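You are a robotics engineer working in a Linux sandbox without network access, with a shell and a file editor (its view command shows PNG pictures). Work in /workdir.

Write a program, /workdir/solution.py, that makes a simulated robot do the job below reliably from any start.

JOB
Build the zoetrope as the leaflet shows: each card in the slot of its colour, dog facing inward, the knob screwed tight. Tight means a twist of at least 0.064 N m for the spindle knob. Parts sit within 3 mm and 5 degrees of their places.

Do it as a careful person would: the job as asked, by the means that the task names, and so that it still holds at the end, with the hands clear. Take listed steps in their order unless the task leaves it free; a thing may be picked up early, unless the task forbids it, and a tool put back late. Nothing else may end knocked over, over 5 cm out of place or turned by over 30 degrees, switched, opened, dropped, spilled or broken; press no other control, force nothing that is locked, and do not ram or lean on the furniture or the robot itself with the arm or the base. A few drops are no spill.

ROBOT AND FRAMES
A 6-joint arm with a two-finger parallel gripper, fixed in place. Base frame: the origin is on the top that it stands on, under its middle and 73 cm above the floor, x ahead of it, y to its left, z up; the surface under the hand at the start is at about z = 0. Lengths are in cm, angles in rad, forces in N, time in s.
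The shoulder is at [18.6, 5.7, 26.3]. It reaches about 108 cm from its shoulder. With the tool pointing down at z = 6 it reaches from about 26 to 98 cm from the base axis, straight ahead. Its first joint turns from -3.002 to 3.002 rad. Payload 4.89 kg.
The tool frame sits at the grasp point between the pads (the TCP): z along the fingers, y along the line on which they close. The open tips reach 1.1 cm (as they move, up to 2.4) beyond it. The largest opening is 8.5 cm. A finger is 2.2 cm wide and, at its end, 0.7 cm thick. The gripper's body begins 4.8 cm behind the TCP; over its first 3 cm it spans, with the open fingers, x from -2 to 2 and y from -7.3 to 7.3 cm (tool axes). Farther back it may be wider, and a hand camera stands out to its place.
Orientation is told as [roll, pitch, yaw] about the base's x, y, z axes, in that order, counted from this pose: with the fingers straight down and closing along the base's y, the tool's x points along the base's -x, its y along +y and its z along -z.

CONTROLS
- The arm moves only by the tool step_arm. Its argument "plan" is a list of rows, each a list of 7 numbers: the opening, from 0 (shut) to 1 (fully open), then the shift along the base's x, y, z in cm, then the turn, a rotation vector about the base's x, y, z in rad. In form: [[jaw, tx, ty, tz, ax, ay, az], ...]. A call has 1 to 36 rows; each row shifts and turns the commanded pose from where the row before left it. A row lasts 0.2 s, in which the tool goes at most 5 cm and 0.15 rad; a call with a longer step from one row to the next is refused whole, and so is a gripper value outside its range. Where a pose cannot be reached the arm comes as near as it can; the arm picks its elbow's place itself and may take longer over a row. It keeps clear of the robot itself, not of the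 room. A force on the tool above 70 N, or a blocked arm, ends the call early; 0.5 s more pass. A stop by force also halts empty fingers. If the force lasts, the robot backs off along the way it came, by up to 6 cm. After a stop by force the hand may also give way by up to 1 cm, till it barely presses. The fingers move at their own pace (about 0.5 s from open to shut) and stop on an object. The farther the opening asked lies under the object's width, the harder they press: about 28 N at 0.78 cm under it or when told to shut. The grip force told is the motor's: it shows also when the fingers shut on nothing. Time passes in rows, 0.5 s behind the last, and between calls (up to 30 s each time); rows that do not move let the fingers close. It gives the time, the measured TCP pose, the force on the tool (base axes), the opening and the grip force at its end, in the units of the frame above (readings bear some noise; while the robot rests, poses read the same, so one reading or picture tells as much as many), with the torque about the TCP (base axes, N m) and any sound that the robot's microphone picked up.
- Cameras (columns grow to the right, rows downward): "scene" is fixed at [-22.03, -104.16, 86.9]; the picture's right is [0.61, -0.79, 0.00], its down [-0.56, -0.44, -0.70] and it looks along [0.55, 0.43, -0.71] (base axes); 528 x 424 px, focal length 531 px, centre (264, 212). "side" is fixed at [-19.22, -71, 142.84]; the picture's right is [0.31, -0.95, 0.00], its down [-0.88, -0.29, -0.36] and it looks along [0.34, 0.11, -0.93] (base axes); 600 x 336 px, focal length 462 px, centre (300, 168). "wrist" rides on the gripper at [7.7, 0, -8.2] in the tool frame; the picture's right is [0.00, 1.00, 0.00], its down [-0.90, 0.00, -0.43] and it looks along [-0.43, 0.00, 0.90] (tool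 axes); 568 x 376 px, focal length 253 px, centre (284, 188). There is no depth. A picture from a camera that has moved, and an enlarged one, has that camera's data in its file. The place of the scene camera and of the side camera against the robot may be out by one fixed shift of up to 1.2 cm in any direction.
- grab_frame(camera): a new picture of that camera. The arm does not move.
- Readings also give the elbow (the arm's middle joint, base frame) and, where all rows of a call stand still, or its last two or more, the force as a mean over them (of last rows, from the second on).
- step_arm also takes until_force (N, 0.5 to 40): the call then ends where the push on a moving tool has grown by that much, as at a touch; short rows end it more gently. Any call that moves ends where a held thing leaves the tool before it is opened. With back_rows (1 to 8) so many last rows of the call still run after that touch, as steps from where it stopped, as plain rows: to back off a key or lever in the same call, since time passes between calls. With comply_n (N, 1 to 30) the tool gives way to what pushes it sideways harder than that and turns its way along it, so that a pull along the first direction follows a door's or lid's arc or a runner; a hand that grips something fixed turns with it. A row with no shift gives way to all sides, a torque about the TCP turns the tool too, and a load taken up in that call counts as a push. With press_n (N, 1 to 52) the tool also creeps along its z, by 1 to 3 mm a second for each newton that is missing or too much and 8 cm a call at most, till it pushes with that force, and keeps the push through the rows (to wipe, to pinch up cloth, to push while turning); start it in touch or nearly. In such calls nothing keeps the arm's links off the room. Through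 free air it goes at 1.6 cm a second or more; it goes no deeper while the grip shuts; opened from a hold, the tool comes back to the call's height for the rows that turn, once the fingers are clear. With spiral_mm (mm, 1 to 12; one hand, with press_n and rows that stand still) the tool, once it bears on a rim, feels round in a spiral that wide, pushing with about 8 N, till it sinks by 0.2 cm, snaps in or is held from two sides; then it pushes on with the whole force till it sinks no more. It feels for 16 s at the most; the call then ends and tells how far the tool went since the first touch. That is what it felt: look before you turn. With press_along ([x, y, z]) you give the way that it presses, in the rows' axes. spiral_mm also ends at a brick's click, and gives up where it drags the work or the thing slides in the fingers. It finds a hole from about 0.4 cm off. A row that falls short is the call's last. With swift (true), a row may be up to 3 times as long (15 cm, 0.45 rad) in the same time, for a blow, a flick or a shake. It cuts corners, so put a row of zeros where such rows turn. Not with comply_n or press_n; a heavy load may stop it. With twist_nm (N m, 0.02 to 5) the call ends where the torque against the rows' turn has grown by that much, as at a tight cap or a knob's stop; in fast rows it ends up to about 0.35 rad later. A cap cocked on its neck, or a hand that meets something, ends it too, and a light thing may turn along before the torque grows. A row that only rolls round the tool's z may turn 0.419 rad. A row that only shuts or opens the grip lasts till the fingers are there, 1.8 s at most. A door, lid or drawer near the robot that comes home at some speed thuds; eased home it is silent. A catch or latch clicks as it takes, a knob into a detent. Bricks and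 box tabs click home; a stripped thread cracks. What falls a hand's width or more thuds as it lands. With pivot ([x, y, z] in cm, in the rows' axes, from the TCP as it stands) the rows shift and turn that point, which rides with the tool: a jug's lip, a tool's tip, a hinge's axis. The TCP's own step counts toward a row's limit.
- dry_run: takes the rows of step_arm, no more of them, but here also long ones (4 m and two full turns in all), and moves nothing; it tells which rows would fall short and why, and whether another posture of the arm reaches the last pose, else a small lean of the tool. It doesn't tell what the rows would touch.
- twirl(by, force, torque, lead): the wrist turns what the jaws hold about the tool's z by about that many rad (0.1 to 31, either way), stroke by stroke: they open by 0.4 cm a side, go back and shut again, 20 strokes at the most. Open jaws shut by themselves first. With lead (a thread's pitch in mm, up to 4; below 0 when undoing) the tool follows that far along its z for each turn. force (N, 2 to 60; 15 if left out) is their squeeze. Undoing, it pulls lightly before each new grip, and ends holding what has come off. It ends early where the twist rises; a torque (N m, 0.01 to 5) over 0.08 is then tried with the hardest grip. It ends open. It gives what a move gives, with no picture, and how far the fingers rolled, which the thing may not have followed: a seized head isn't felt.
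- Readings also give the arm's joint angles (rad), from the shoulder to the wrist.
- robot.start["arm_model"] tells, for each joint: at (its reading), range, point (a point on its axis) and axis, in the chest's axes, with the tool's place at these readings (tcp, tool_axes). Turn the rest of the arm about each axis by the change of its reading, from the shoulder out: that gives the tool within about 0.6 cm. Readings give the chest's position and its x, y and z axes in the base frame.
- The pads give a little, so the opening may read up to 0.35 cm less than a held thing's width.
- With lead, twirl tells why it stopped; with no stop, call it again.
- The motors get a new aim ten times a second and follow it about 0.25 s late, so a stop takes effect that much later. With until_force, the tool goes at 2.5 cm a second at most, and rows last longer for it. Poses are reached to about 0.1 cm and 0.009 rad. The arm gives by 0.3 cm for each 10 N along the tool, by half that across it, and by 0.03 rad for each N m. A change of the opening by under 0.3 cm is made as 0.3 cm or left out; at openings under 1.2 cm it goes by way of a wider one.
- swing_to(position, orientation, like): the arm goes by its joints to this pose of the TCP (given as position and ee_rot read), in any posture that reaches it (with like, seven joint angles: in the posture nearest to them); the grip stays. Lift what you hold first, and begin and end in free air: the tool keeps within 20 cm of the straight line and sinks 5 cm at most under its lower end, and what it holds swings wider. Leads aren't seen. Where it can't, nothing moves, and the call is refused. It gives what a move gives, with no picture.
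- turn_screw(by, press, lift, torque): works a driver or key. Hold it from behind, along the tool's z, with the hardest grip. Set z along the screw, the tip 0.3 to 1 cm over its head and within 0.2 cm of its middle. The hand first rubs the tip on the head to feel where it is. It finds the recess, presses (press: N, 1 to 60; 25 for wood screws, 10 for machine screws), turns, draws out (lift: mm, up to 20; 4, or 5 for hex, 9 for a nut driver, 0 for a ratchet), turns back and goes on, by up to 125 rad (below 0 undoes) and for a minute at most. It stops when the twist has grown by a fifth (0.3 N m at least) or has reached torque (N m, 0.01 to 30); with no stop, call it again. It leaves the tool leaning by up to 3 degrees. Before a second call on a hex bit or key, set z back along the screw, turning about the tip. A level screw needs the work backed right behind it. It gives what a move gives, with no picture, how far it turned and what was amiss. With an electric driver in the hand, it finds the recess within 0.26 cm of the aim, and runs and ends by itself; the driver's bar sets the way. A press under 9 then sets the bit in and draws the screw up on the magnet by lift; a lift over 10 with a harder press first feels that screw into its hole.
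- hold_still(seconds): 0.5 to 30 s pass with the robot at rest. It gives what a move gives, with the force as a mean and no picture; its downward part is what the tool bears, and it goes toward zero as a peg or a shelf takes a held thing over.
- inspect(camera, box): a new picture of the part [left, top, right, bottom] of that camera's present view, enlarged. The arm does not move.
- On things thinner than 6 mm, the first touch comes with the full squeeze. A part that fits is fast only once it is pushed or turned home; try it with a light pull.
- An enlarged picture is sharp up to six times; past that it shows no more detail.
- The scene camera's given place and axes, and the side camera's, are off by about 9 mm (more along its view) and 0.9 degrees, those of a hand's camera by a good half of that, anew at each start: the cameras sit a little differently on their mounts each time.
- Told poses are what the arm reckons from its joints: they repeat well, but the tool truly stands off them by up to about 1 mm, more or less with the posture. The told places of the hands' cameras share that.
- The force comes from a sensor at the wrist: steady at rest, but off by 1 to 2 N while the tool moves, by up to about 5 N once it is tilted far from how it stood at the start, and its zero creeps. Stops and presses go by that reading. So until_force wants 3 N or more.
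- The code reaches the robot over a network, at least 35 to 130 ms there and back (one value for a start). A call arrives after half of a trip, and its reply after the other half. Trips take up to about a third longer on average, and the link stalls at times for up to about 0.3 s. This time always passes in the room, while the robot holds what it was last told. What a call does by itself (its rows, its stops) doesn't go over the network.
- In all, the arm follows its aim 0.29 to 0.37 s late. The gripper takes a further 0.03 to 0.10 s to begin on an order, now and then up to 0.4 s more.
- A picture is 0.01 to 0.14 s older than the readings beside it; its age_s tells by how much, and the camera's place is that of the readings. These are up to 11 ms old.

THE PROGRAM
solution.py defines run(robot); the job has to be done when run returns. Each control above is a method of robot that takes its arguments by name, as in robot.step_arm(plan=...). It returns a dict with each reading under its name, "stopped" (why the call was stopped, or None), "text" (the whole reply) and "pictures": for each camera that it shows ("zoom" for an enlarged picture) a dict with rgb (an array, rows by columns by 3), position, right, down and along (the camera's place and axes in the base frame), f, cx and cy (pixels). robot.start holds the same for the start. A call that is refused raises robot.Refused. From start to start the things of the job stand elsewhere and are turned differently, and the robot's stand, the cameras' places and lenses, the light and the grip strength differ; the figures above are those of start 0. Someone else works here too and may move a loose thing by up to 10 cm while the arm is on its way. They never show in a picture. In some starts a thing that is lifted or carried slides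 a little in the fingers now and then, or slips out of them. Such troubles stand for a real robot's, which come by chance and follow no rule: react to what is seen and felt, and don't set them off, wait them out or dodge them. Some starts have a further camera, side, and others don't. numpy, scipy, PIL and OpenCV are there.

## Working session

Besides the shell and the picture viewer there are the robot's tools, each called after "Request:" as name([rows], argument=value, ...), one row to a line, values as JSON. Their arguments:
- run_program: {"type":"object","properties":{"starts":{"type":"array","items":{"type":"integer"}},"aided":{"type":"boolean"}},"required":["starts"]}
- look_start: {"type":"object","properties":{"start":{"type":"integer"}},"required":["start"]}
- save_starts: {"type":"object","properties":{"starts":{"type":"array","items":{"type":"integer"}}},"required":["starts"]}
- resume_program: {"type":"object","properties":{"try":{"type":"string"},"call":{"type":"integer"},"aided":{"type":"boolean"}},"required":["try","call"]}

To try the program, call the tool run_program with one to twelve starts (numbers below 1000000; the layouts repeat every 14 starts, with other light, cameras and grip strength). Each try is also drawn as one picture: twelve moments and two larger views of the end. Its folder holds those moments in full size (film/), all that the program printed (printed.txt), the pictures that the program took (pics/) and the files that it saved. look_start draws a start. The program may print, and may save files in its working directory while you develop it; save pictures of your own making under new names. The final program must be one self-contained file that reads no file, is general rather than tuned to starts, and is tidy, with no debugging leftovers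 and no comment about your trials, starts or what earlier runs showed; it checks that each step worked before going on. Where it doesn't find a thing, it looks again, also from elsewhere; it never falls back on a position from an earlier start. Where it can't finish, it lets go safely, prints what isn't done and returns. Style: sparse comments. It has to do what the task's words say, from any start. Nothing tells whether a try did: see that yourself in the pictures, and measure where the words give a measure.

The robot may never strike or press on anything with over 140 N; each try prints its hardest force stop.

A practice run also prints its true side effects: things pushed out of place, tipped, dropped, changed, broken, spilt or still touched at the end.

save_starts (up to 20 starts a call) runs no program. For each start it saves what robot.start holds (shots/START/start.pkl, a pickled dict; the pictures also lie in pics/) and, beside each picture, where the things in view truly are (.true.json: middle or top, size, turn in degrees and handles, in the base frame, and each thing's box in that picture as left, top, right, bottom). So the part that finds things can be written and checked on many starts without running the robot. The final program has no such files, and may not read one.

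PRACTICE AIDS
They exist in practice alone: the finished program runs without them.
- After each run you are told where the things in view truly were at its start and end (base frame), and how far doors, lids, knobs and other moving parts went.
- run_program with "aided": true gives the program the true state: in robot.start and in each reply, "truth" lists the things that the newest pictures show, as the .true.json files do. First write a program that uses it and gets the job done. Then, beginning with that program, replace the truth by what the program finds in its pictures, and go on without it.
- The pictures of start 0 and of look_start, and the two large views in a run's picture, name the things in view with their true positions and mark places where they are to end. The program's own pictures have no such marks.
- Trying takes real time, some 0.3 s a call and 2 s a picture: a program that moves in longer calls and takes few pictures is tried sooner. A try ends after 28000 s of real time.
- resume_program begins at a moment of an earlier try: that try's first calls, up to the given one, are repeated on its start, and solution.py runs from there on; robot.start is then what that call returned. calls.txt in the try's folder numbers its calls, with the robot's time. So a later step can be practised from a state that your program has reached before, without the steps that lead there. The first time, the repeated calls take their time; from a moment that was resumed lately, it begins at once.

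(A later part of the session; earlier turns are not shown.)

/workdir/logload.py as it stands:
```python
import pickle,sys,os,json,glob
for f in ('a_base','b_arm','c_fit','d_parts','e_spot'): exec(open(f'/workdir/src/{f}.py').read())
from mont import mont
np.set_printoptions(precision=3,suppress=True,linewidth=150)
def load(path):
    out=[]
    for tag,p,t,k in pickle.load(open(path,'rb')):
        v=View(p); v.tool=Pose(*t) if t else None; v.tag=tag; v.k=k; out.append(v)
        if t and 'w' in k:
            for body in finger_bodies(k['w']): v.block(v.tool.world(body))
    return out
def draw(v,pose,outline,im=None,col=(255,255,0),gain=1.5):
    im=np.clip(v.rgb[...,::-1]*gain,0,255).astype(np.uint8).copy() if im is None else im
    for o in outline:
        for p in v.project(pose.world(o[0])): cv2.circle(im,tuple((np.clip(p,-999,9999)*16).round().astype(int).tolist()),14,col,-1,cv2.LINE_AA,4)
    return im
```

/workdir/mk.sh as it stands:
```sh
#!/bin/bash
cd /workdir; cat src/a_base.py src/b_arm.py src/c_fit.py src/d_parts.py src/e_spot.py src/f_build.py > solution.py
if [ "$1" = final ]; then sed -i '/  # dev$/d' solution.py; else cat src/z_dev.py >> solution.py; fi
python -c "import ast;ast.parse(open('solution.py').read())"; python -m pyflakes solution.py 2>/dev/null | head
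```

Request:
run_program(starts=[100,101,102,103,104,105,106,107,108,109,110,111])

```text
start 100: the program ran to its end; ended at 1632 s after 1044 calls; force stops 0; side effects: none; picture: runs/043_start100/film.png
truly, at the start (base frame, cm): zoetrope foot middle [51.8, -19.1, 4.1], turned -39.0 degrees; picture card middle [49.6, -0.8, 5.5], turned -59.0 degrees; picture card middle [68.0, -24.5, 5.5], turned -39.0 degrees; picture card middle [49.8, 8.6, 5.5], turned -59.0 degrees; picture card middle [77.4, -25.7, 5.5], turned -39.0 degrees; picture card middle [45.5, 6.1, 5.5], turned -59.0 degrees; picture card middle [71.1, -20.6, 5.5], turned -39.0 degrees; picture card middle [74.2, -29.6, 5.5], turned -39.0 degrees; picture card middle [53.9, 1.8, 5.5], turned -59.0 degrees; slotted turntable middle [90.3, -39.2, 1.4], turned 166.0 degrees; rim ring middle [29.2, 17.0, 0.7], turned 136.0 degrees; bearing collar middle [57.4, -5.3, 0.9], turned -129.0 degrees; nylon washer middle [44.4, -35.2, 2.3], turned 154.0 degrees; nylon washer middle [49.4, -37.6, 2.3], turned 154.0 degrees; spindle knob middle [63.8, -13.0, 1.2], turned 37.0 degrees; card rack middle [49.7, 3.9, 1.5], turned -59.0 degrees
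truly, at the end (base frame, cm): zoetrope foot middle [51.8, -19.2, 4.1], turned -44.0 degrees; picture card middle [49.0, -25.4, 8.6], turned 156.0 degrees; picture card middle [45.4, -21.7, 8.5], turned 111.0 degrees; picture card middle [45.6, -16.4, 8.6], turned 66.0 degrees; picture card middle [35.6, -24.5, 0.2], turned -150.0 degrees; picture card middle [45.5, 6.1, 5.5], turned -60.0 degrees; picture card middle [71.2, -20.7, 5.5], turned -40.0 degrees; picture card middle [74.0, -29.8, 5.5], turned -40.0 degrees; picture card middle [53.9, 1.7, 5.5], turned -60.0 degrees; slotted turntable middle [51.8, -19.2, 5.5], turned 156.0 degrees; rim ring middle [29.2, 17.0, 0.7], turned 136.0 degrees; spindle knob middle [51.8, -19.2, 8.5], turned 133.0 degrees; peg block middle [46.9, -36.4, 1.3], turned -26.0 degrees; card rack middle [72.7, -25.1, 1.5], turned -40.0 degrees
  the yellow card stopped 0.9 cm above its seat
Trouble with the green card: it slipped out of the fingers
Trouble with the green card: the green card is nowhere to be seen
Trouble with the green card: the green card is nowhere to be seen
Trouble with the green card: the green card is nowhere to be seen
Trouble with the green card: the green card is nowhere to be seen
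Not done: the green card, the teal card, the blue card, the purple card, the pink card, the ring

start 101: the program ran to its end; ended at 1049 s after 733 calls; force stops 0; side effects: none; picture: runs/043_start101/film.png
truly, at the start (base frame, cm): zoetrope foot middle [12.8, -57.1, 4.1], turned 100.0 degrees; picture card middle [32.7, -44.8, 5.5], turned -97.0 degrees; picture card middle [32.0, -72.7, 5.5], turned -77.0 degrees; picture card middle [38.6, -37.4, 5.5], turned -97.0 degrees; picture card middle [38.7, -79.3, 5.5], turned -77.0 degrees; picture card middle [33.6, -36.8, 5.5], turned -97.0 degrees; picture card middle [36.9, -71.6, 5.5], turned -77.0 degrees; picture card middle [33.8, -80.5, 5.5], turned -77.0 degrees; picture card middle [37.7, -45.4, 5.5], turned -97.0 degrees; slotted turntable middle [15.7, -91.9, 1.4], turned 37.0 degrees; rim ring middle [42.8, -17.2, 0.7], turned 55.0 degrees; bearing collar middle [32.7, -58.7, 0.9], turned -113.0 degrees; nylon washer middle [21.3, -69.5, 2.3], turned 75.0 degrees; nylon washer middle [19.8, -74.9, 2.3], turned 75.0 degrees; spindle knob middle [25.0, -38.0, 1.2], turned -55.0 degrees; card rack middle [35.6, -41.1, 1.5], turned -97.0 degrees
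truly, at the end (base frame, cm): zoetrope foot middle [12.9, -57.1, 4.1], turned 90.0 degrees; picture card middle [10.3, -50.8, 8.6], turned 22.0 degrees; picture card middle [15.5, -50.8, 8.6], turned -23.0 degrees; picture card middle [19.2, -54.5, 8.6], turned -68.0 degrees; picture card middle [19.2, -59.7, 8.6], turned -113.0 degrees; picture card middle [15.5, -63.4, 8.6], turned -158.0 degrees; picture card middle [10.3, -63.4, 8.6], turned 157.0 degrees; picture card middle [6.7, -59.7, 8.6], turned 112.0 degrees; picture card middle [6.7, -54.4, 8.6], turned 67.0 degrees; slotted turntable middle [12.9, -57.1, 5.5], turned 22.0 degrees; rim ring middle [12.9, -57.0, 12.3], turned -22.0 degrees; bearing collar middle [12.9, -57.1, 2.9], turned -160.0 degrees; nylon washer middle [12.9, -57.1, 3.9], turned 49.0 degrees; nylon washer middle [12.9, -57.1, 7.0], turned 51.0 degrees; spindle knob middle [12.9, -57.1, 8.5], turned 15.0 degrees; peg block middle [20.6, -72.2, 1.3], turned -105.0 degrees
Trouble with the ring: it slipped out of the fingers
The zoetrope is built.

start 102: the program ran to its end; ended at 1014 s after 754 calls; force stops 0; side effects: none; picture: runs/043_start102/film.png
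truly, at the start (base frame, cm): zoetrope foot middle [56.7, -14.7, 4.1], turned -78.0 degrees; picture card middle [40.8, -1.5, 5.5], turned -21.0 degrees; picture card middle [71.3, -23.8, 5.5], turned -29.0 degrees; picture card middle [35.0, 6.0, 5.5], turned -21.0 degrees; picture card middle [80.7, -23.3, 5.5], turned -29.0 degrees; picture card middle [33.3, 1.3, 5.5], turned -21.0 degrees; picture card middle [73.7, -19.4, 5.5], turned -29.0 degrees; picture card middle [78.3, -27.7, 5.5], turned -29.0 degrees; picture card middle [42.5, 3.2, 5.5], turned -21.0 degrees; slotted turntable middle [89.4, -44.3, 1.4], turned -74.0 degrees; rim ring middle [23.7, 15.5, 0.7], turned 52.0 degrees; bearing collar middle [71.9, -11.2, 0.9], turned -49.0 degrees; nylon washer middle [56.8, -37.2, 2.3], turned 135.0 degrees; nylon washer middle [60.8, -41.1, 2.3], turned 135.0 degrees; spindle knob middle [50.0, 10.5, 1.2], turned 114.0 degrees; leaflet middle [68.1, 12.9, 13.3], turned -46.0 degrees
truly, at the end (base frame, cm): zoetrope foot middle [56.7, -14.6, 4.1], turned -81.0 degrees; picture card middle [62.3, -10.8, 8.6], turned -55.0 degrees; picture card middle [63.4, -15.8, 8.6], turned -100.0 degrees; picture card middle [60.6, -20.2, 8.6], turned -145.0 degrees; picture card middle [55.5, -21.3, 8.6], turned 170.0 degrees; picture card middle [51.1, -18.5, 8.6], turned 125.0 degrees; picture card middle [50.0, -13.4, 8.6], turned 80.0 degrees; picture card middle [52.8, -9.1, 8.6], turned 35.0 degrees; picture card middle [57.9, -8.0, 8.6], turned -10.0 degrees; slotted turntable middle [56.7, -14.6, 5.5], turned -55.0 degrees; rim ring middle [56.8, -14.6, 12.3], turned 67.0 degrees; bearing collar middle [56.7, -14.6, 2.9], turned -128.0 degrees;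 nylon washer middle [56.7, -14.6, 3.9], turned 150.0 degrees; nylon washer middle [56.7, -14.6, 7.0], turned 150.0 degrees; spindle knob middle [56.7, -14.6, 8.5], turned -146.0 degrees; card rack middle [76.0, -23.6, 1.5], turned -29.0 degrees
The zoetrope is built.

start 103: the program ran to its end; ended at 1031 s after 721 calls; force stops 0; side effects: none; picture: runs/043_start103/film.png
truly, at the start (base frame, cm): zoetrope foot middle [16.0, -54.8, 4.1], turned -55.0 degrees; picture card middle [29.3, -42.8, 5.5], turned -93.0 degrees; picture card middle [29.9, -70.2, 5.5], turned -93.0 degrees; picture card middle [34.7, -35.1, 5.5], turned -93.0 degrees; picture card middle [34.5, -78.4, 5.5], turned -93.0 degrees; picture card middle [29.7, -34.8, 5.5], turned -93.0 degrees; picture card middle [34.8, -70.4, 5.5], turned -93.0 degrees; picture card middle [29.5, -78.2, 5.5], turned -93.0 degrees; picture card middle [34.3, -43.1, 5.5], turned -93.0 degrees; slotted turntable middle [14.7, -96.6, 1.4], turned -53.0 degrees; rim ring middle [31.8, -17.6, 0.7], turned -143.0 degrees; bearing collar middle [31.0, -62.7, 0.9], turned 107.0 degrees; nylon washer middle [21.4, -72.4, 2.3], turned 93.0 degrees; nylon washer middle [21.7, -78.0, 2.3], turned 93.0 degrees; spindle knob middle [31.7, -53.6, 1.2], turned -14.0 degrees; peg block middle [21.5, -75.2, 1.3], turned -87.0 degrees
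truly, at the end (base frame, cm): zoetrope foot middle [16.0, -54.8, 4.1], turned -59.0 degrees; picture card middle [20.6, -49.8, 8.6], turned -42.0 degrees; picture card middle [22.7, -54.5, 8.6], turned -87.0 degrees; picture card middle [21.0, -59.3, 8.6], turned -132.0 degrees; picture card middle [16.4, -61.6, 8.6], turned -177.0 degrees; picture card middle [11.5, -59.9, 8.6], turned 138.0 degrees; picture card middle [9.2, -55.2, 8.6], turned 93.0 degrees; picture card middle [10.9, -50.3, 8.6], turned 48.0 degrees; picture card middle [15.6, -48.0, 8.6], turned 3.0 degrees; slotted turntable middle [16.0, -54.8, 5.5], turned -42.0 degrees; rim ring middle [16.0, -54.9, 12.4], turned 168.0 degrees; bearing collar middle [16.0, -54.8, 2.9], turned 90.0 degrees; nylon washer middle [16.0, -54.8, 3.9], turned 52.0 degrees; nylon washer middle [16.0, -54.8, 7.0], turned 29.0 degrees; spindle knob middle [16.0, -54.8, 8.5], turned 81.0 degrees; peg block middle [21.5, -75.2, 1.3], turned -87.0 degrees
The zoetrope is built.

start 104: the program ran to its end; ended at 1076 s after 767 calls; force stops 0; side effects: none; picture: runs/043_start104/film.png
truly, at the start (base frame, cm): zoetrope foot middle [31.0, -61.8, 4.1], turned -16.0 degrees; picture card middle [25.0, -40.2, 5.5], turned -106.0 degrees; picture card middle [34.5, -76.5, 5.5], turned -93.0 degrees; picture card middle [32.1, -33.9, 5.5], turned -106.0 degrees; picture card middle [39.0, -84.8, 5.5], turned -93.0 degrees; picture card middle [27.3, -32.5, 5.5], turned -106.0 degrees; picture card middle [39.5, -76.8, 5.5], turned -93.0 degrees; picture card middle [34.0, -84.5, 5.5], turned -93.0 degrees; picture card middle [29.8, -41.6, 5.5], turned -106.0 degrees; slotted turntable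 middle [16.8, -96.1, 1.4], turned 114.0 degrees; rim ring middle [45.2, -24.8, 0.7], turned -87.0 degrees; bearing collar middle [16.2, -57.8, 0.9], turned -48.0 degrees; nylon washer middle [15.9, -73.8, 2.3], turned 96.0 degrees; nylon washer middle [16.4, -79.4, 2.3], turned 96.0 degrees; spindle knob middle [11.2, -50.8, 1.2], turned 149.0 degrees; peg block middle [16.2, -76.6, 1.3], turned -84.0 degrees
truly, at the end (base frame, cm): zoetrope foot middle [31.0, -61.9, 4.1], turned -22.0 degrees; picture card middle [25.2, -65.3, 8.6], turned 121.0 degrees; picture card middle [24.4, -60.2, 8.6], turned 76.0 degrees; picture card middle [27.5, -56.0, 8.6], turned 31.0 degrees; picture card middle [32.6, -55.3, 8.6], turned -14.0 degrees; picture card middle [36.8, -58.3, 8.6], turned -59.0 degrees; picture card middle [37.6, -63.5, 8.6], turned -104.0 degrees; picture card middle [34.5, -67.7, 8.6], turned -149.0 degrees; picture card middle [29.3, -68.4, 8.6], turned 166.0 degrees; slotted turntable middle [31.0, -61.8, 5.5], turned 121.0 degrees; rim ring middle [31.0, -61.7, 12.3], turned -121.0 degrees; spindle knob middle [31.0, -61.9, 8.5], turned -50.0 degrees; leaflet middle [54.2, -69.8, 13.3], turned -86.0 degrees; card rack middle [36.7, -80.7, 1.5], turned -93.0 degrees; peg block middle [16.2, -76.6, 1.3], turned -84.0 degrees; card rack middle [28.6, -37.1, 1.5], turned -106.0 degrees
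The zoetrope is built.

start 105: the program ran to its end; ended at 1061 s after 791 calls; force stops 0; side effects: none; picture: runs/043_start105/film.png
truly, at the start (base frame, cm): zoetrope foot middle [57.0, -30.3, 4.1], turned 54.0 degrees; picture card middle [54.7, -13.7, 5.5], turned -46.0 degrees; picture card middle [76.4, -33.3, 5.5], turned -43.0 degrees; picture card middle [52.7, -4.5, 5.5], turned -46.0 degrees; picture card middle [85.6, -35.1, 5.5], turned -43.0 degrees; picture card middle [49.2, -8.0, 5.5], turned -46.0 degrees; picture card middle [79.8, -29.6, 5.5], turned -43.0 degrees; picture card middle [82.2, -38.7, 5.5], turned -43.0 degrees; picture card middle [58.3, -10.2, 5.5], turned -46.0 degrees; slotted turntable middle [92.6, -53.9, 1.4], turned -22.0 degrees; rim ring middle [43.9, 16.7, 0.7], turned 167.0 degrees; bearing collar middle [47.7, -15.3, 0.9], turned -8.0 degrees; nylon washer middle [64.9, -39.7, 2.3], turned 116.0 degrees; nylon washer middle [67.4, -44.7, 2.3], turned 116.0 degrees; spindle knob middle [32.6, -14.2, 1.2], turned 13.0 degrees; card rack middle [53.7, -9.1, 1.5], turned -46.0 degrees
truly, at the end (base frame, cm): zoetrope foot middle [57.0, -30.2, 4.1], turned 50.0 degrees; picture card middle [60.8, -24.7, 8.6], turned -35.0 degrees; picture card middle [63.6, -29.0, 8.6], turned -80.0 degrees; picture card middle [62.5, -34.2, 8.6], turned -125.0 degrees; picture card middle [58.2, -36.9, 8.6], turned -170.0 degrees; picture card middle [53.1, -35.8, 8.6], turned 145.0 degrees; picture card middle [50.2, -31.5, 8.6], turned 100.0 degrees; picture card middle [51.4, -26.4, 8.6], turned 55.0 degrees; picture card middle [55.8, -23.5, 8.6], turned 10.0 degrees; slotted turntable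 middle [57.0, -30.2, 5.5], turned -35.0 degrees; rim ring middle [57.0, -30.3, 12.4], turned 109.0 degrees; bearing collar middle [57.0, -30.1, 2.9], turned -82.0 degrees; nylon washer middle [57.0, -30.2, 3.9], turned -69.0 degrees; nylon washer middle [57.0, -30.2, 7.0], turned 89.0 degrees; spindle knob middle [57.0, -30.2, 8.5], turned 164.0 degrees; peg block middle [66.1, -42.2, 1.3], turned -64.0 degrees
The zoetrope is built.

start 106: the program ran to its end; ended at 1131 s after 862 calls; force stops 0; side effects: none; picture: runs/043_start106/film.png
truly, at the start (base frame, cm): zoetrope foot middle [11.7, -62.2, 4.1], turned -109.0 degrees; picture card middle [29.5, -45.3, 5.5], turned -92.0 degrees; picture card middle [32.4, -73.0, 5.5], turned -122.0 degrees; picture card middle [34.8, -37.5, 5.5], turned -92.0 degrees; picture card middle [32.5, -82.4, 5.5], turned -122.0 degrees; picture card middle [29.8, -37.3, 5.5], turned -92.0 degrees; picture card middle [36.7, -75.6, 5.5], turned -122.0 degrees; picture card middle [28.2, -79.8, 5.5], turned -122.0 degrees; picture card middle [34.5, -45.5, 5.5], turned -92.0 degrees; slotted turntable middle [22.8, -99.3, 1.4], turned -124.0 degrees; rim ring middle [36.5, -19.6, 0.7], turned 9.0 degrees; bearing collar middle [3.9, -41.8, 0.9], turned 28.0 degrees; nylon washer middle [11.8, -77.7, 2.3], turned 85.0 degrees; nylon washer middle [11.3, -83.3, 2.3], turned 85.0 degrees; spindle knob middle [23.6, -61.1, 1.2], turned 88.0 degrees; card rack middle [32.1, -41.4, 1.5], turned -92.0 degrees
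truly, at the end (base frame, cm): zoetrope foot middle [11.7, -62.2, 4.1], turned -112.0 degrees; picture card middle [16.8, -66.6, 8.6], turned -130.0 degrees; picture card middle [12.3, -69.0, 8.6], turned -175.0 degrees; picture card middle [7.3, -67.5, 8.6], turned 140.0 degrees; picture card middle [4.9, -62.8, 8.6], turned 95.0 degrees; picture card middle [6.4, -57.8, 8.6], turned 50.0 degrees; picture card middle [11.1, -55.5, 8.6], turned 5.0 degrees; picture card middle [16.0, -57.1, 8.6], turned -40.0 degrees; picture card middle [18.3, -61.7, 8.6], turned -85.0 degrees; slotted turntable middle [11.7, -62.2, 5.5], turned -130.0 degrees; rim ring middle [11.5, -62.3, 12.4], turned -42.0 degrees; bearing collar middle [11.7, -62.2, 2.9], turned -33.0 degrees; nylon washer middle [11.7, -62.2, 3.9], turned 80.0 degrees; nylon washer middle [11.7, -62.2, 7.0], turned 80.0 degrees; spindle knob middle [11.7, -62.2, 8.5], turned -38.0 degrees; peg block middle [11.5, -80.5, 1.3], turned -95.0 degrees
Trouble with the turntable: it slipped out of the fingers
Trouble with the turntable: the fingers met something on the way to the turntable
The zoetrope is built.

start 107: the program ran to its end; ended at 1175 s after 843 calls; force stops 0; side effects: none; picture: runs/043_start107/film.png
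truly, at the start (base frame, cm): zoetrope foot middle [18.7, -50.2, 4.1], turned 157.0 degrees; picture card middle [24.3, -33.6, 5.5], turned -91.0 degrees; picture card middle [33.0, -65.3, 5.5], turned -92.0 degrees; picture card middle [29.4, -25.8, 5.5], turned -91.0 degrees; picture card middle [37.8, -73.4, 5.5], turned -92.0 degrees; picture card middle [24.4, -25.6, 5.5], turned -91.0 degrees; picture card middle [38.0, -65.4, 5.5], turned -92.0 degrees; picture card middle [32.8, -73.3, 5.5], turned -92.0 degrees; picture card middle [29.3, -33.8, 5.5], turned -91.0 degrees; slotted turntable middle [10.5, -91.0, 1.4], turned 47.0 degrees; rim ring middle [10.8, -29.1, 0.7], turned 3.0 degrees; bearing collar middle [21.5, -64.3, 0.9], turned 163.0 degrees; nylon washer middle [13.4, -62.7, 2.3], turned 95.0 degrees; nylon washer middle [13.9, -68.2, 2.3], turned 95.0 degrees; spindle knob middle [37.4, -24.8, 1.2], turned -60.0 degrees; leaflet middle [53.3, -42.8, 13.3], turned -94.0 degrees
truly, at the end (base frame, cm): zoetrope foot middle [26.6, -52.5, 4.1], turned 155.0 degrees; picture card middle [32.9, -49.9, 8.6], turned -68.0 degrees; picture card middle [32.9, -55.1, 8.6], turned -113.0 degrees; picture card middle [29.2, -58.8, 8.6], turned -158.0 degrees; picture card middle [24.1, -58.8, 8.6], turned 157.0 degrees; picture card middle [20.4, -55.1, 8.6], turned 112.0 degrees; picture card middle [20.3, -49.9, 8.6], turned 67.0 degrees; picture card middle [24.0, -46.2, 8.6], turned 22.0 degrees; picture card middle [29.3, -46.2, 8.6], turned -23.0 degrees; slotted turntable middle [26.6, -52.5, 5.5], turned -68.0 degrees; rim ring middle [26.6, -52.5, 12.3], turned 75.0 degrees; bearing collar middle [26.6, -52.5, 2.9], turned -148.0 degrees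; nylon washer middle [26.6, -52.5, 3.9], turned 122.0 degrees; nylon washer middle [26.6, -52.5, 7.0], turned 128.0 degrees; spindle knob middle [26.6, -52.5, 8.5], turned 141.0 degrees; card rack middle [35.4, -69.4, 1.5], turned -92.0 degrees
Trouble with the foot: the foot has moved
  the washer stopped 1.1 cm above its seat
  the blue card stopped 1.0 cm above its seat
  the blue card stopped 1.0 cm above its seat
  the blue card stopped 1.1 cm above its seat
The zoetrope is built.

start 108: the program ran to its end; ended at 1079 s after 735 calls; force stops 0; side effects: none; picture: runs/043_start108/film.png
truly, at the start (base frame, cm): zoetrope foot middle [35.7, -44.2, 4.1], turned 175.0 degrees; picture card middle [29.5, -31.7, 5.5], turned -90.0 degrees; picture card middle [34.8, -62.1, 5.5], turned -120.0 degrees; picture card middle [34.5, -23.8, 5.5], turned -90.0 degrees; picture card middle [35.2, -71.5, 5.5], turned -120.0 degrees; picture card middle [29.5, -23.7, 5.5], turned -90.0 degrees; picture card middle [39.2, -64.6, 5.5], turned -120.0 degrees; picture card middle [30.9, -69.1, 5.5], turned -120.0 degrees; picture card middle [34.5, -31.8, 5.5], turned -90.0 degrees; slotted turntable middle [36.6, -88.9, 1.4], turned 113.0 degrees; rim ring middle [48.6, -16.9, 0.7], turned 87.0 degrees; bearing collar middle [23.2, -27.0, 0.9], turned 13.0 degrees; nylon washer middle [21.0, -62.8, 2.3], turned 91.0 degrees; nylon washer middle [21.1, -68.4, 2.3], turned 91.0 degrees; spindle knob middle [19.3, -47.2, 1.2], turned -45.0 degrees; leaflet middle [56.3, -49.2, 13.3], turned -86.0 degrees
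truly, at the end (base frame, cm): zoetrope foot middle [35.7, -44.3, 4.1], turned 169.0 degrees; picture card middle [29.6, -47.3, 8.6], turned 116.0 degrees; picture card middle [29.2, -42.0, 8.6], turned 71.0 degrees; picture card middle [32.6, -38.1, 8.6], turned 26.0 degrees; picture card middle [37.8, -37.8, 8.6], turned -19.0 degrees; picture card middle [41.7, -41.2, 8.6], turned -64.0 degrees; picture card middle [42.1, -46.4, 8.6], turned -109.0 degrees; picture card middle [38.7, -50.3, 8.6], turned -154.0 degrees; picture card middle [33.6, -50.7, 8.6], turned 161.0 degrees; slotted turntable middle [35.7, -44.2, 5.5], turned 116.0 degrees; rim ring middle [35.6, -44.2, 12.3], turned 30.0 degrees; bearing collar middle [35.7, -44.3, 2.9], turned -104.0 degrees; nylon washer middle [35.7, -44.2, 3.9], turned 105.0 degrees; nylon washer middle [35.7, -44.2, 7.0], turned 84.0 degrees; spindle knob middle [35.7, -44.3, 8.5], turned 132.0 degrees; leaflet middle [56.3, -49.2, 13.3], turned -86.0 degrees
The zoetrope is built.

start 109: the program ran to its end; ended at 1166 s after 793 calls; force stops 0; side effects: none; picture: runs/043_start109/film.png
truly, at the start (base frame, cm): zoetrope foot middle [16.3, -49.6, 4.1], turned 99.0 degrees; picture card middle [37.2, -47.6, 5.5], turned -94.0 degrees; picture card middle [36.4, -69.8, 5.5], turned -97.0 degrees; picture card middle [42.7, -40.0, 5.5], turned -94.0 degrees; picture card middle [40.4, -78.4, 5.5], turned -97.0 degrees; picture card middle [37.7, -39.6, 5.5], turned -94.0 degrees; picture card middle [41.4, -70.4, 5.5], turned -97.0 degrees; picture card middle [35.5, -77.8, 5.5], turned -97.0 degrees; picture card middle [42.2, -47.9, 5.5], turned -94.0 degrees; slotted turntable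 middle [20.8, -98.5, 1.4], turned -175.0 degrees; rim ring middle [51.5, -21.9, 0.7], turned -132.0 degrees; bearing collar middle [23.2, -64.0, 0.9], turned -110.0 degrees; nylon washer middle [10.4, -72.1, 2.3], turned 85.0 degrees; nylon washer middle [9.9, -77.7, 2.3], turned 85.0 degrees; spindle knob middle [27.5, -37.4, 1.2], turned -151.0 degrees; card rack middle [40.0, -43.8, 1.5], turned -94.0 degrees
truly, at the end (base frame, cm): zoetrope foot middle [16.4, -49.5, 4.1], turned 95.0 degrees; picture card middle [16.1, -56.3, 8.6], turned 177.0 degrees; picture card middle [11.4, -54.2, 8.5], turned 132.0 degrees; picture card middle [9.6, -49.2, 8.6], turned 87.0 degrees; picture card middle [0.6, -57.4, 3.9], turned -150.0 degrees; picture card middle [37.7, -39.6, 5.5], turned -93.0 degrees; picture card middle [41.5, -70.5, 5.5], turned -97.0 degrees; picture card middle [35.5, -77.8, 5.5], turned -97.0 degrees; picture card middle [42.2, -47.9, 5.5], turned -93.0 degrees; slotted turntable middle [16.4, -49.5, 5.5], turned 177.0 degrees; rim ring middle [51.5, -21.9, 0.7], turned -132.0 degrees; bearing collar middle [16.4, -49.5, 2.9], turned -120.0 degrees; nylon washer middle [16.4, -49.5, 4.0], turned 84.0 degrees; nylon washer middle [16.4, -49.5, 7.1], turned 84.0 degrees; spindle knob middle [16.4, -49.5, 8.5], turned -7.0 degrees; peg block middle [10.2, -74.9, 1.3], turned -95.0 degrees
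Trouble with the green card: it slipped out of the fingers
Trouble with the green card: the green card is out of reach
Trouble with the green card: the green card is out of reach
Trouble with the green card: the green card is out of reach
Trouble with the green card: the green card is out of reach
Not done: the green card, the teal card, the blue card, the purple card, the pink card, the ring

start 110: the program ran to its end; ended at 1017 s after 760 calls; force stops 0; side effects: none; picture: runs/043_start110/film.png
truly, at the start (base frame, cm): zoetrope foot middle [50.8, -31.4, 4.1], turned -49.0 degrees; picture card middle [44.1, -14.5, 5.5], turned -14.0 degrees; picture card middle [67.8, -25.0, 5.5], turned -50.0 degrees; picture card middle [37.6, -7.7, 5.5], turned -14.0 degrees; picture card middle [76.8, -27.8, 5.5], turned -50.0 degrees; picture card middle [36.3, -12.5, 5.5], turned -14.0 degrees; picture card middle [71.7, -21.7, 5.5], turned -50.0 degrees; picture card middle [73.0, -31.1, 5.5], turned -50.0 degrees; picture card middle [45.3, -9.7, 5.5], turned -14.0 degrees; slotted turntable middle [94.5, -46.1, 1.4], turned 64.0 degrees; rim ring middle [25.9, 7.9, 0.7], turned -79.0 degrees; bearing collar middle [34.9, -26.9, 0.9], turned -1.0 degrees; nylon washer middle [65.4, -38.7, 2.3], turned 127.0 degrees; nylon washer middle [68.8, -43.1, 2.3], turned 127.0 degrees; spindle knob middle [50.9, -5.3, 1.2], turned 123.0 degrees; card rack middle [40.8, -11.1, 1.5], turned -14.0 degrees
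truly, at the end (base frame, cm): zoetrope foot middle [50.9, -31.4, 4.1], turned -52.0 degrees; picture card middle [46.0, -26.7, 8.6], turned 47.0 degrees; picture card middle [50.6, -24.6, 8.6], turned 2.0 degrees; picture card middle [55.5, -26.4, 8.6], turned -43.0 degrees; picture card middle [57.7, -31.1, 8.6], turned -88.0 degrees; picture card middle [55.9, -36.0, 8.6], turned -133.0 degrees; picture card middle [51.1, -38.2, 8.6], turned -178.0 degrees; picture card middle [46.3, -36.4, 8.6], turned 137.0 degrees; picture card middle [44.1, -31.7, 8.6], turned 92.0 degrees; slotted turntable middle [50.9, -31.4, 5.5], turned 47.0 degrees; rim ring middle [50.9, -31.4, 12.3], turned -175.0 degrees; bearing collar middle [50.8, -31.4, 2.9], turned 17.0 degrees; nylon washer middle [50.9, -31.4, 3.9], turned 119.0 degrees; nylon washer middle [50.9, -31.4, 7.0], turned 119.0 degrees; spindle knob middle [50.9, -31.4, 8.5], turned -37.0 degrees; peg block middle [67.1, -40.9, 1.3], turned -53.0 degrees
  the pink card stopped 1.3 cm above its seat
The zoetrope is built.

start 111: the program ran to its end; ended at 1131 s after 1110 calls; force stops 0; side effects: none; picture: runs/043_start111/film.png
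truly, at the start (base frame, cm): zoetrope foot middle [64.4, -28.7, 4.1], turned -179.0 degrees; picture card middle [59.7, -10.0, 5.5], turned -50.0 degrees; picture card middle [80.8, -33.6, 5.5], turned -51.0 degrees; picture card middle [58.4, -0.6, 5.5], turned -50.0 degrees; picture card middle [89.7, -36.7, 5.5], turned -51.0 degrees; picture card middle [54.6, -3.8, 5.5], turned -50.0 degrees; picture card middle [84.7, -30.5, 5.5], turned -51.0 degrees; picture card middle [85.8, -39.8, 5.5], turned -51.0 degrees; picture card middle [63.5, -6.8, 5.5], turned -50.0 degrees; slotted turntable middle [96.4, -51.4, 1.4], turned -137.0 degrees; rim ring middle [44.0, 10.4, 0.7], turned -41.0 degrees; bearing collar middle [57.5, -18.8, 0.9], turned -140.0 degrees; nylon washer middle [71.3, -44.1, 2.3], turned 105.0 degrees; nylon washer middle [72.7, -49.5, 2.3], turned 105.0 degrees; spindle knob middle [74.1, -17.4, 1.2], turned 41.0 degrees; card rack middle [59.1, -5.3, 1.5], turned -50.0 degrees
truly, at the end (base frame, cm): zoetrope foot middle [64.4, -28.8, 4.1], turned 179.0 degrees; picture card middle [70.5, -31.8, 8.6], turned -116.0 degrees; picture card middle [66.5, -35.2, 8.6], turned -161.0 degrees; picture card middle [61.4, -34.8, 8.6], turned 154.0 degrees; picture card middle [58.0, -31.0, 8.6], turned 109.0 degrees; picture card middle [58.3, -25.8, 8.6], turned 64.0 degrees; picture card middle [62.1, -22.4, 8.6], turned 19.0 degrees; picture card middle [67.4, -22.7, 8.6], turned -26.0 degrees; picture card middle [70.8, -26.6, 8.6], turned -71.0 degrees; slotted turntable middle [64.4, -28.8, 5.5], turned -116.0 degrees; rim ring middle [64.3, -28.9, 12.4], turned -64.0 degrees; nylon washer middle [64.4, -28.8, 7.0], turned 118.0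 degrees; nylon washer middle [64.4, -28.8, 3.9], turned 144.0 degrees; spindle knob middle [64.4, -28.8, 8.5], turned 124.0 degrees; peg block middle [72.0, -46.8, 1.3], turned -75.0 degrees; card rack middle [84.9, -35.4, 1.5], turned -51.0 degrees
  the teal card stopped 1.1 cm above its seat
The zoetrope is built.
```

```bash
cd /workdir; grep -n "left the tool" runs/043_start10[0169]/calls.txt | cut -c1-250; sed -n 1,3p runs/043_start100/calls.txt | cut -c1-200; ls runs/043_start100/pics | wc -l; ls runs/043_start100/pics | sed -n '150,200p' | grep png | tr '\n' ' '; cat res.py
```

```text
1 1.2 s step_arm
2 1.6 s dry_run
3 5.0 s step_arm
392
226_zoom.png 245_zoom.png 246_zoom.png 249_wrist.png 254_zoom.png 269_zoom.png 270_zoom.png 362_wrist.png 366_zoom.png 370_zoom.png 388_zoom.png 389_zoom.png 408_zoom.png 409_zoom.png 412_wrist.png 416_zoom.png 420_zoom.png 438_zoom.png 439_zoom.png 452_zoom.png 453_zoom.png 456_wrist.png 460_zoom.png 464_zoom.png 477_zoom.png 478_zoom.png # usage: res.py run 'body'  -> solution.py = dev build + a harness that restores the calibration of that run and runs body with b = Builder
from logload import *
import subprocess,re
run,body=sys.argv[1:3]
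V=load(f'runs/{run}/log.pkl'); v=[v for v in V if v.tag.startswith('overlook/survey')][0]
m=v.tool.inverse()*v.eye
foot=re.search(r'calibrated \[(.*?)\]',open(f'runs/{run}/dev.txt').read()).group(1).split()
subprocess.run('./mk.sh')
open('solution.py','a').write(f'''

def run(robot):
    robot = Spy(robot)
    robot.start = dict(robot.start); robot.start["pictures"] = {{"wrist": robot.grab_frame(camera="wrist")["pictures"]["wrist"], "scene": robot.grab_frame(camera="scene")["pictures"]["scene"]}}
    robot.start.setdefault("arm_model", {{"point": [[6.0, 0, 0]], "axis": [0, [0.9435, -0.3313, 0.0]], "tcp": [2.83, -49.46, 9.27], "range": [[-3.05433, 3.05433]]}})
    b = Builder(robot); arm = b.arm
    arm.mount = Pose({m.at.tolist()}, np.array({m.axes.tolist()}))
    b.foot = standing(({foot[0]}, {foot[1]}))
    def wheel_on():
        b.top = 12.5; b.wheel = standing(b.foot.at, TURNTABLE_SEAT); b.refind_foot(); b.view_wheel()
    def survey():
        b.bench = Bench(b.foot.at); b.survey()
    def truth(name):
        b.arm.look()
        for t in STATE.get("last", []):
            if name in t["name"]: print("   NOTE", t["name"], t["centre"], t["yaw"], t["tilt"])
    try:
'''+''.join('        '+l+'\n' for l in body.split('\n'))+'''    except Exception:
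        import traceback; print(traceback.format_exc()); _print("CRASH")
    finally:
        pickle.dump(LOG, open("log.pkl", "wb"))
''')
```

View /workdir/runs/043_start100/film.png

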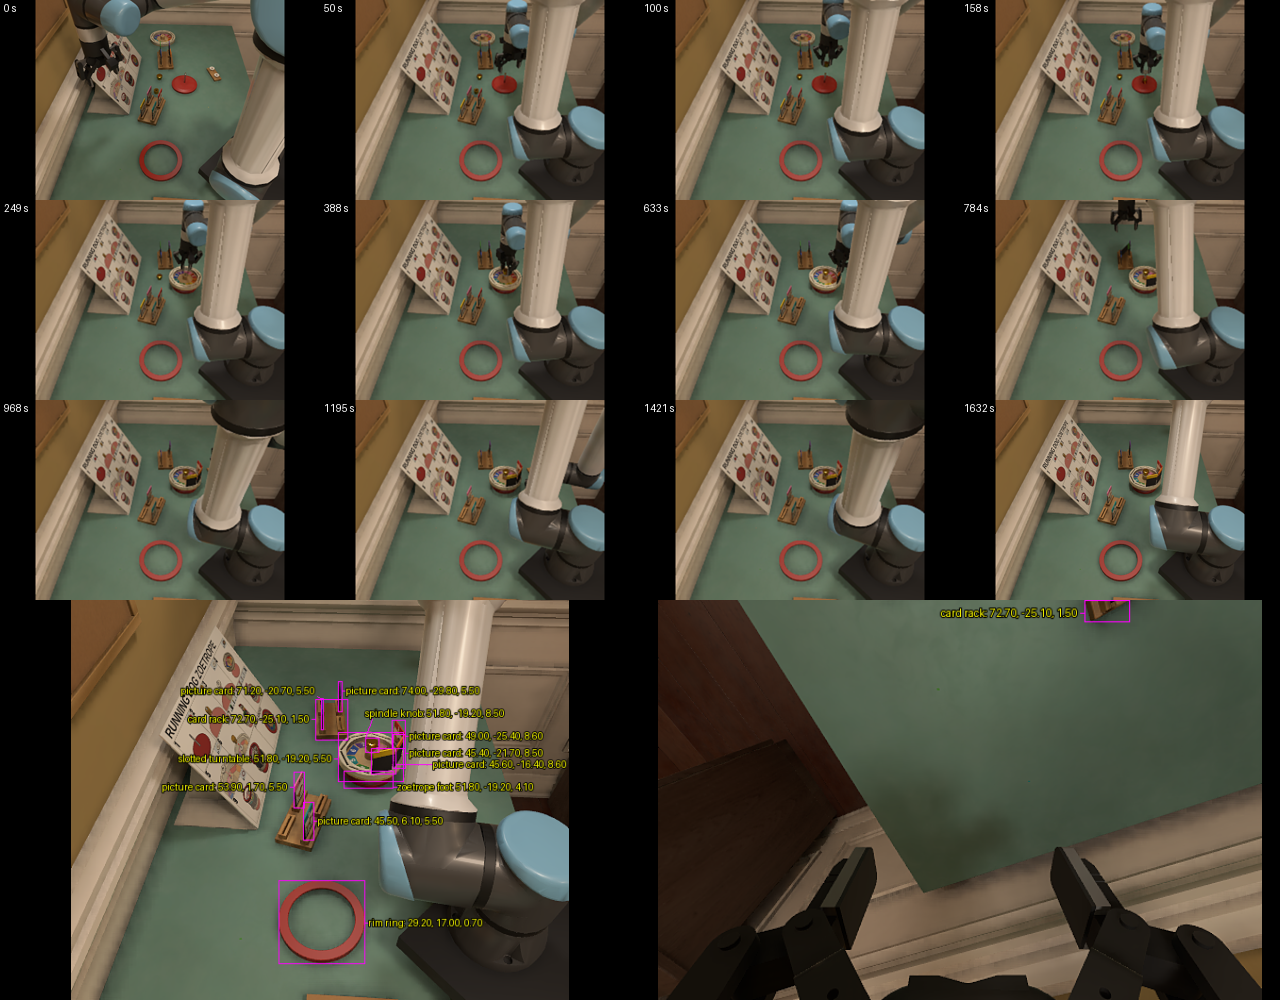

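```bash
cd /workdir; ./mk.sh
```

```text
(no output)
```

Request:
run_program(starts=[100,109], aided=true)

```text
start 100: the program ran to its end; ended at 1155 s after 774 calls; force stops 0; side effects: none; picture: runs/044_start100/film.png
truly, at the start (base frame, cm): zoetrope foot middle [51.8, -19.1, 4.1], turned -39.0 degrees; picture card middle [49.6, -0.8, 5.5], turned -59.0 degrees; picture card middle [68.0, -24.5, 5.5], turned -39.0 degrees; picture card middle [49.8, 8.6, 5.5], turned -59.0 degrees; picture card middle [77.4, -25.7, 5.5], turned -39.0 degrees; picture card middle [45.5, 6.1, 5.5], turned -59.0 degrees; picture card middle [71.1, -20.6, 5.5], turned -39.0 degrees; picture card middle [74.2, -29.6, 5.5], turned -39.0 degrees; picture card middle [53.9, 1.8, 5.5], turned -59.0 degrees; slotted turntable middle [90.3, -39.2, 1.4], turned 166.0 degrees; rim ring middle [29.2, 17.0, 0.7], turned 136.0 degrees; bearing collar middle [57.4, -5.3, 0.9], turned -129.0 degrees; nylon washer middle [44.4, -35.2, 2.3], turned 154.0 degrees; nylon washer middle [49.4, -37.6, 2.3], turned 154.0 degrees; spindle knob middle [63.8, -13.0, 1.2], turned 37.0 degrees; card rack middle [49.7, 3.9, 1.5], turned -59.0 degrees
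truly, at the end (base frame, cm): zoetrope foot middle [51.8, -19.2, 4.1], turned -43.0 degrees; picture card middle [49.0, -25.4, 8.6], turned 157.0 degrees; picture card middle [45.4, -21.7, 8.6], turned 112.0 degrees; picture card middle [45.5, -16.5, 8.6], turned 67.0 degrees; picture card middle [49.2, -12.9, 8.6], turned 22.0 degrees; picture card middle [54.4, -13.0, 8.6], turned -23.0 degrees; picture card middle [58.0, -16.6, 8.6], turned -68.0 degrees; picture card middle [58.0, -21.9, 8.6], turned -113.0 degrees; picture card middle [54.3, -25.5, 8.6], turned -158.0 degrees; slotted turntable middle [51.7, -19.2, 5.5], turned 157.0 degrees; rim ring middle [51.7, -19.2, 12.4], turned 128.0 degrees; nylon washer middle [51.7, -19.2, 3.9], turned 170.0 degrees; nylon washer middle [51.7, -19.2, 7.0], turned 173.0 degrees; spindle knob middle [51.8, -19.2, 8.5], turned 134.0 degrees; peg block middle [46.9, -36.4, 1.3], turned -26.0 degrees; card rack middle [72.7, -25.1, 1.5], turned -39.0 degrees
The zoetrope is built.

start 109: the program ran to its end; ended at 1074 s after 779 calls; force stops 0; side effects: none; picture: runs/044_start109/film.png
truly, at the start (base frame, cm): zoetrope foot middle [16.3, -49.6, 4.1], turned 99.0 degrees; picture card middle [37.2, -47.6, 5.5], turned -94.0 degrees; picture card middle [36.4, -69.8, 5.5], turned -97.0 degrees; picture card middle [42.7, -40.0, 5.5], turned -94.0 degrees; picture card middle [40.4, -78.4, 5.5], turned -97.0 degrees; picture card middle [37.7, -39.6, 5.5], turned -94.0 degrees; picture card middle [41.4, -70.4, 5.5], turned -97.0 degrees; picture card middle [35.5, -77.8, 5.5], turned -97.0 degrees; picture card middle [42.2, -47.9, 5.5], turned -94.0 degrees; slotted turntable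 middle [20.8, -98.5, 1.4], turned -175.0 degrees; rim ring middle [51.5, -21.9, 0.7], turned -132.0 degrees; bearing collar middle [23.2, -64.0, 0.9], turned -110.0 degrees; nylon washer middle [10.4, -72.1, 2.3], turned 85.0 degrees; nylon washer middle [9.9, -77.7, 2.3], turned 85.0 degrees; spindle knob middle [27.5, -37.4, 1.2], turned -151.0 degrees; card rack middle [40.0, -43.8, 1.5], turned -94.0 degrees
truly, at the end (base frame, cm): zoetrope foot middle [16.3, -49.6, 4.1], turned 94.0 degrees; picture card middle [15.8, -56.3, 8.6], turned 176.0 degrees; picture card middle [11.2, -54.1, 8.6], turned 131.0 degrees; picture card middle [9.5, -49.1, 8.6], turned 86.0 degrees; picture card middle [11.8, -44.5, 8.6], turned 41.0 degrees; picture card middle [16.7, -42.8, 8.6], turned -4.0 degrees; picture card middle [21.3, -45.0, 8.6], turned -49.0 degrees; picture card middle [23.0, -49.9, 8.6], turned -94.0 degrees; picture card middle [20.7, -54.7, 8.6], turned -139.0 degrees; slotted turntable middle [16.3, -49.5, 5.5], turned 176.0 degrees; rim ring middle [16.3, -49.5, 12.3], turned 166.0 degrees; bearing collar middle [16.3, -49.6, 2.9], turned -121.0 degrees; nylon washer middle [16.3, -49.6, 3.9], turned 103.0 degrees; nylon washer middle [16.3, -49.5, 7.0], turned 84.0 degrees; spindle knob middle [16.3, -49.6, 8.5], turned -8.0 degrees; peg block middle [10.2, -74.9, 1.3], turned -95.0 degrees
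The zoetrope is built.
```

```bash
cd /workdir; ls runs/043_start100/pics | grep png | awk -F_ '$1>=478 && $1<=680' | sort -n | tr '\n' ' '; echo; ls runs/043_start109/pics | grep png | awk -F_ '$1>=520' | sort -n | tr '\n' ' '; cat > pv.py <<'EOF'
# pv.py run out cols n1 n2 ... : montage of the program's own pictures
import sys,glob,cv2,numpy as np
run,out,cols=sys.argv[1:4]; cols=int(cols); ims=[]
for n in sys.argv[4:]:
    f=glob.glob(f'runs/{run}/pics/{int(n):03d}_*.png')[0]
    im=cv2.resize(np.clip(cv2.imread(f)*1.25,0,255).astype(np.uint8),(480,318)); cv2.putText(im,n,(4,16),0,0.6,(255,255,255),2); ims.append(im)
while len(ims)%cols: ims.append(0*ims[0])
cv2.imwrite(out,np.vstack([np.hstack(ims[i:i+cols]) for i in range(0,len(ims),cols)]))
EOF
```

```text
478_zoom.png 493_zoom.png 497_zoom.png 498_zoom.png 518_zoom.png 519_zoom.png 522_wrist.png 527_zoom.png 531_zoom.png 553_wrist.png 557_wrist.png 560_wrist.png 592_wrist.png 595_wrist.png 598_wrist.png 634_wrist.png 637_wrist.png 640_wrist.png 672_wrist.png 675_wrist.png 678_wrist.png 
520_zoom.png 521_zoom.png 527_wrist.png 530_wrist.png 533_wrist.png 536_wrist.png 540_zoom.png 544_zoom.png 563_wrist.png 566_wrist.png 569_wrist.png 600_wrist.png 604_wrist.png 607_wrist.png 643_wrist.png 648_wrist.png 653_wrist.png 692_wrist.png 696_wrist.png 699_wrist.png 737_wrist.png 742_wrist.png 747_wrist.png 789_wrist.png 792_wrist.png 795_wrist.png 823_wrist.png 826_wrist.png 833_wrist.png 840_wrist.png 847_wrist.png 
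```

```bash
cd /workdir; python pv.py 043_start100 /tmp/a.png 3 553 557 560 592 595 598 634 637 640 672 675 678; python pv.py 043_start109 /tmp/b.png 3 563 566 600 604 643 648 692 696 737 742 789 792; ls runs/043_start100/pics | grep png | awk -F_ '$1>=679 && $1<=790' | sort -n | tr '\n' ' '
```

```text
711_wrist.png 715_wrist.png 718_wrist.png 746_wrist.png 749_wrist.png 752_wrist.png 786_wrist.png 789_wrist.png 
```

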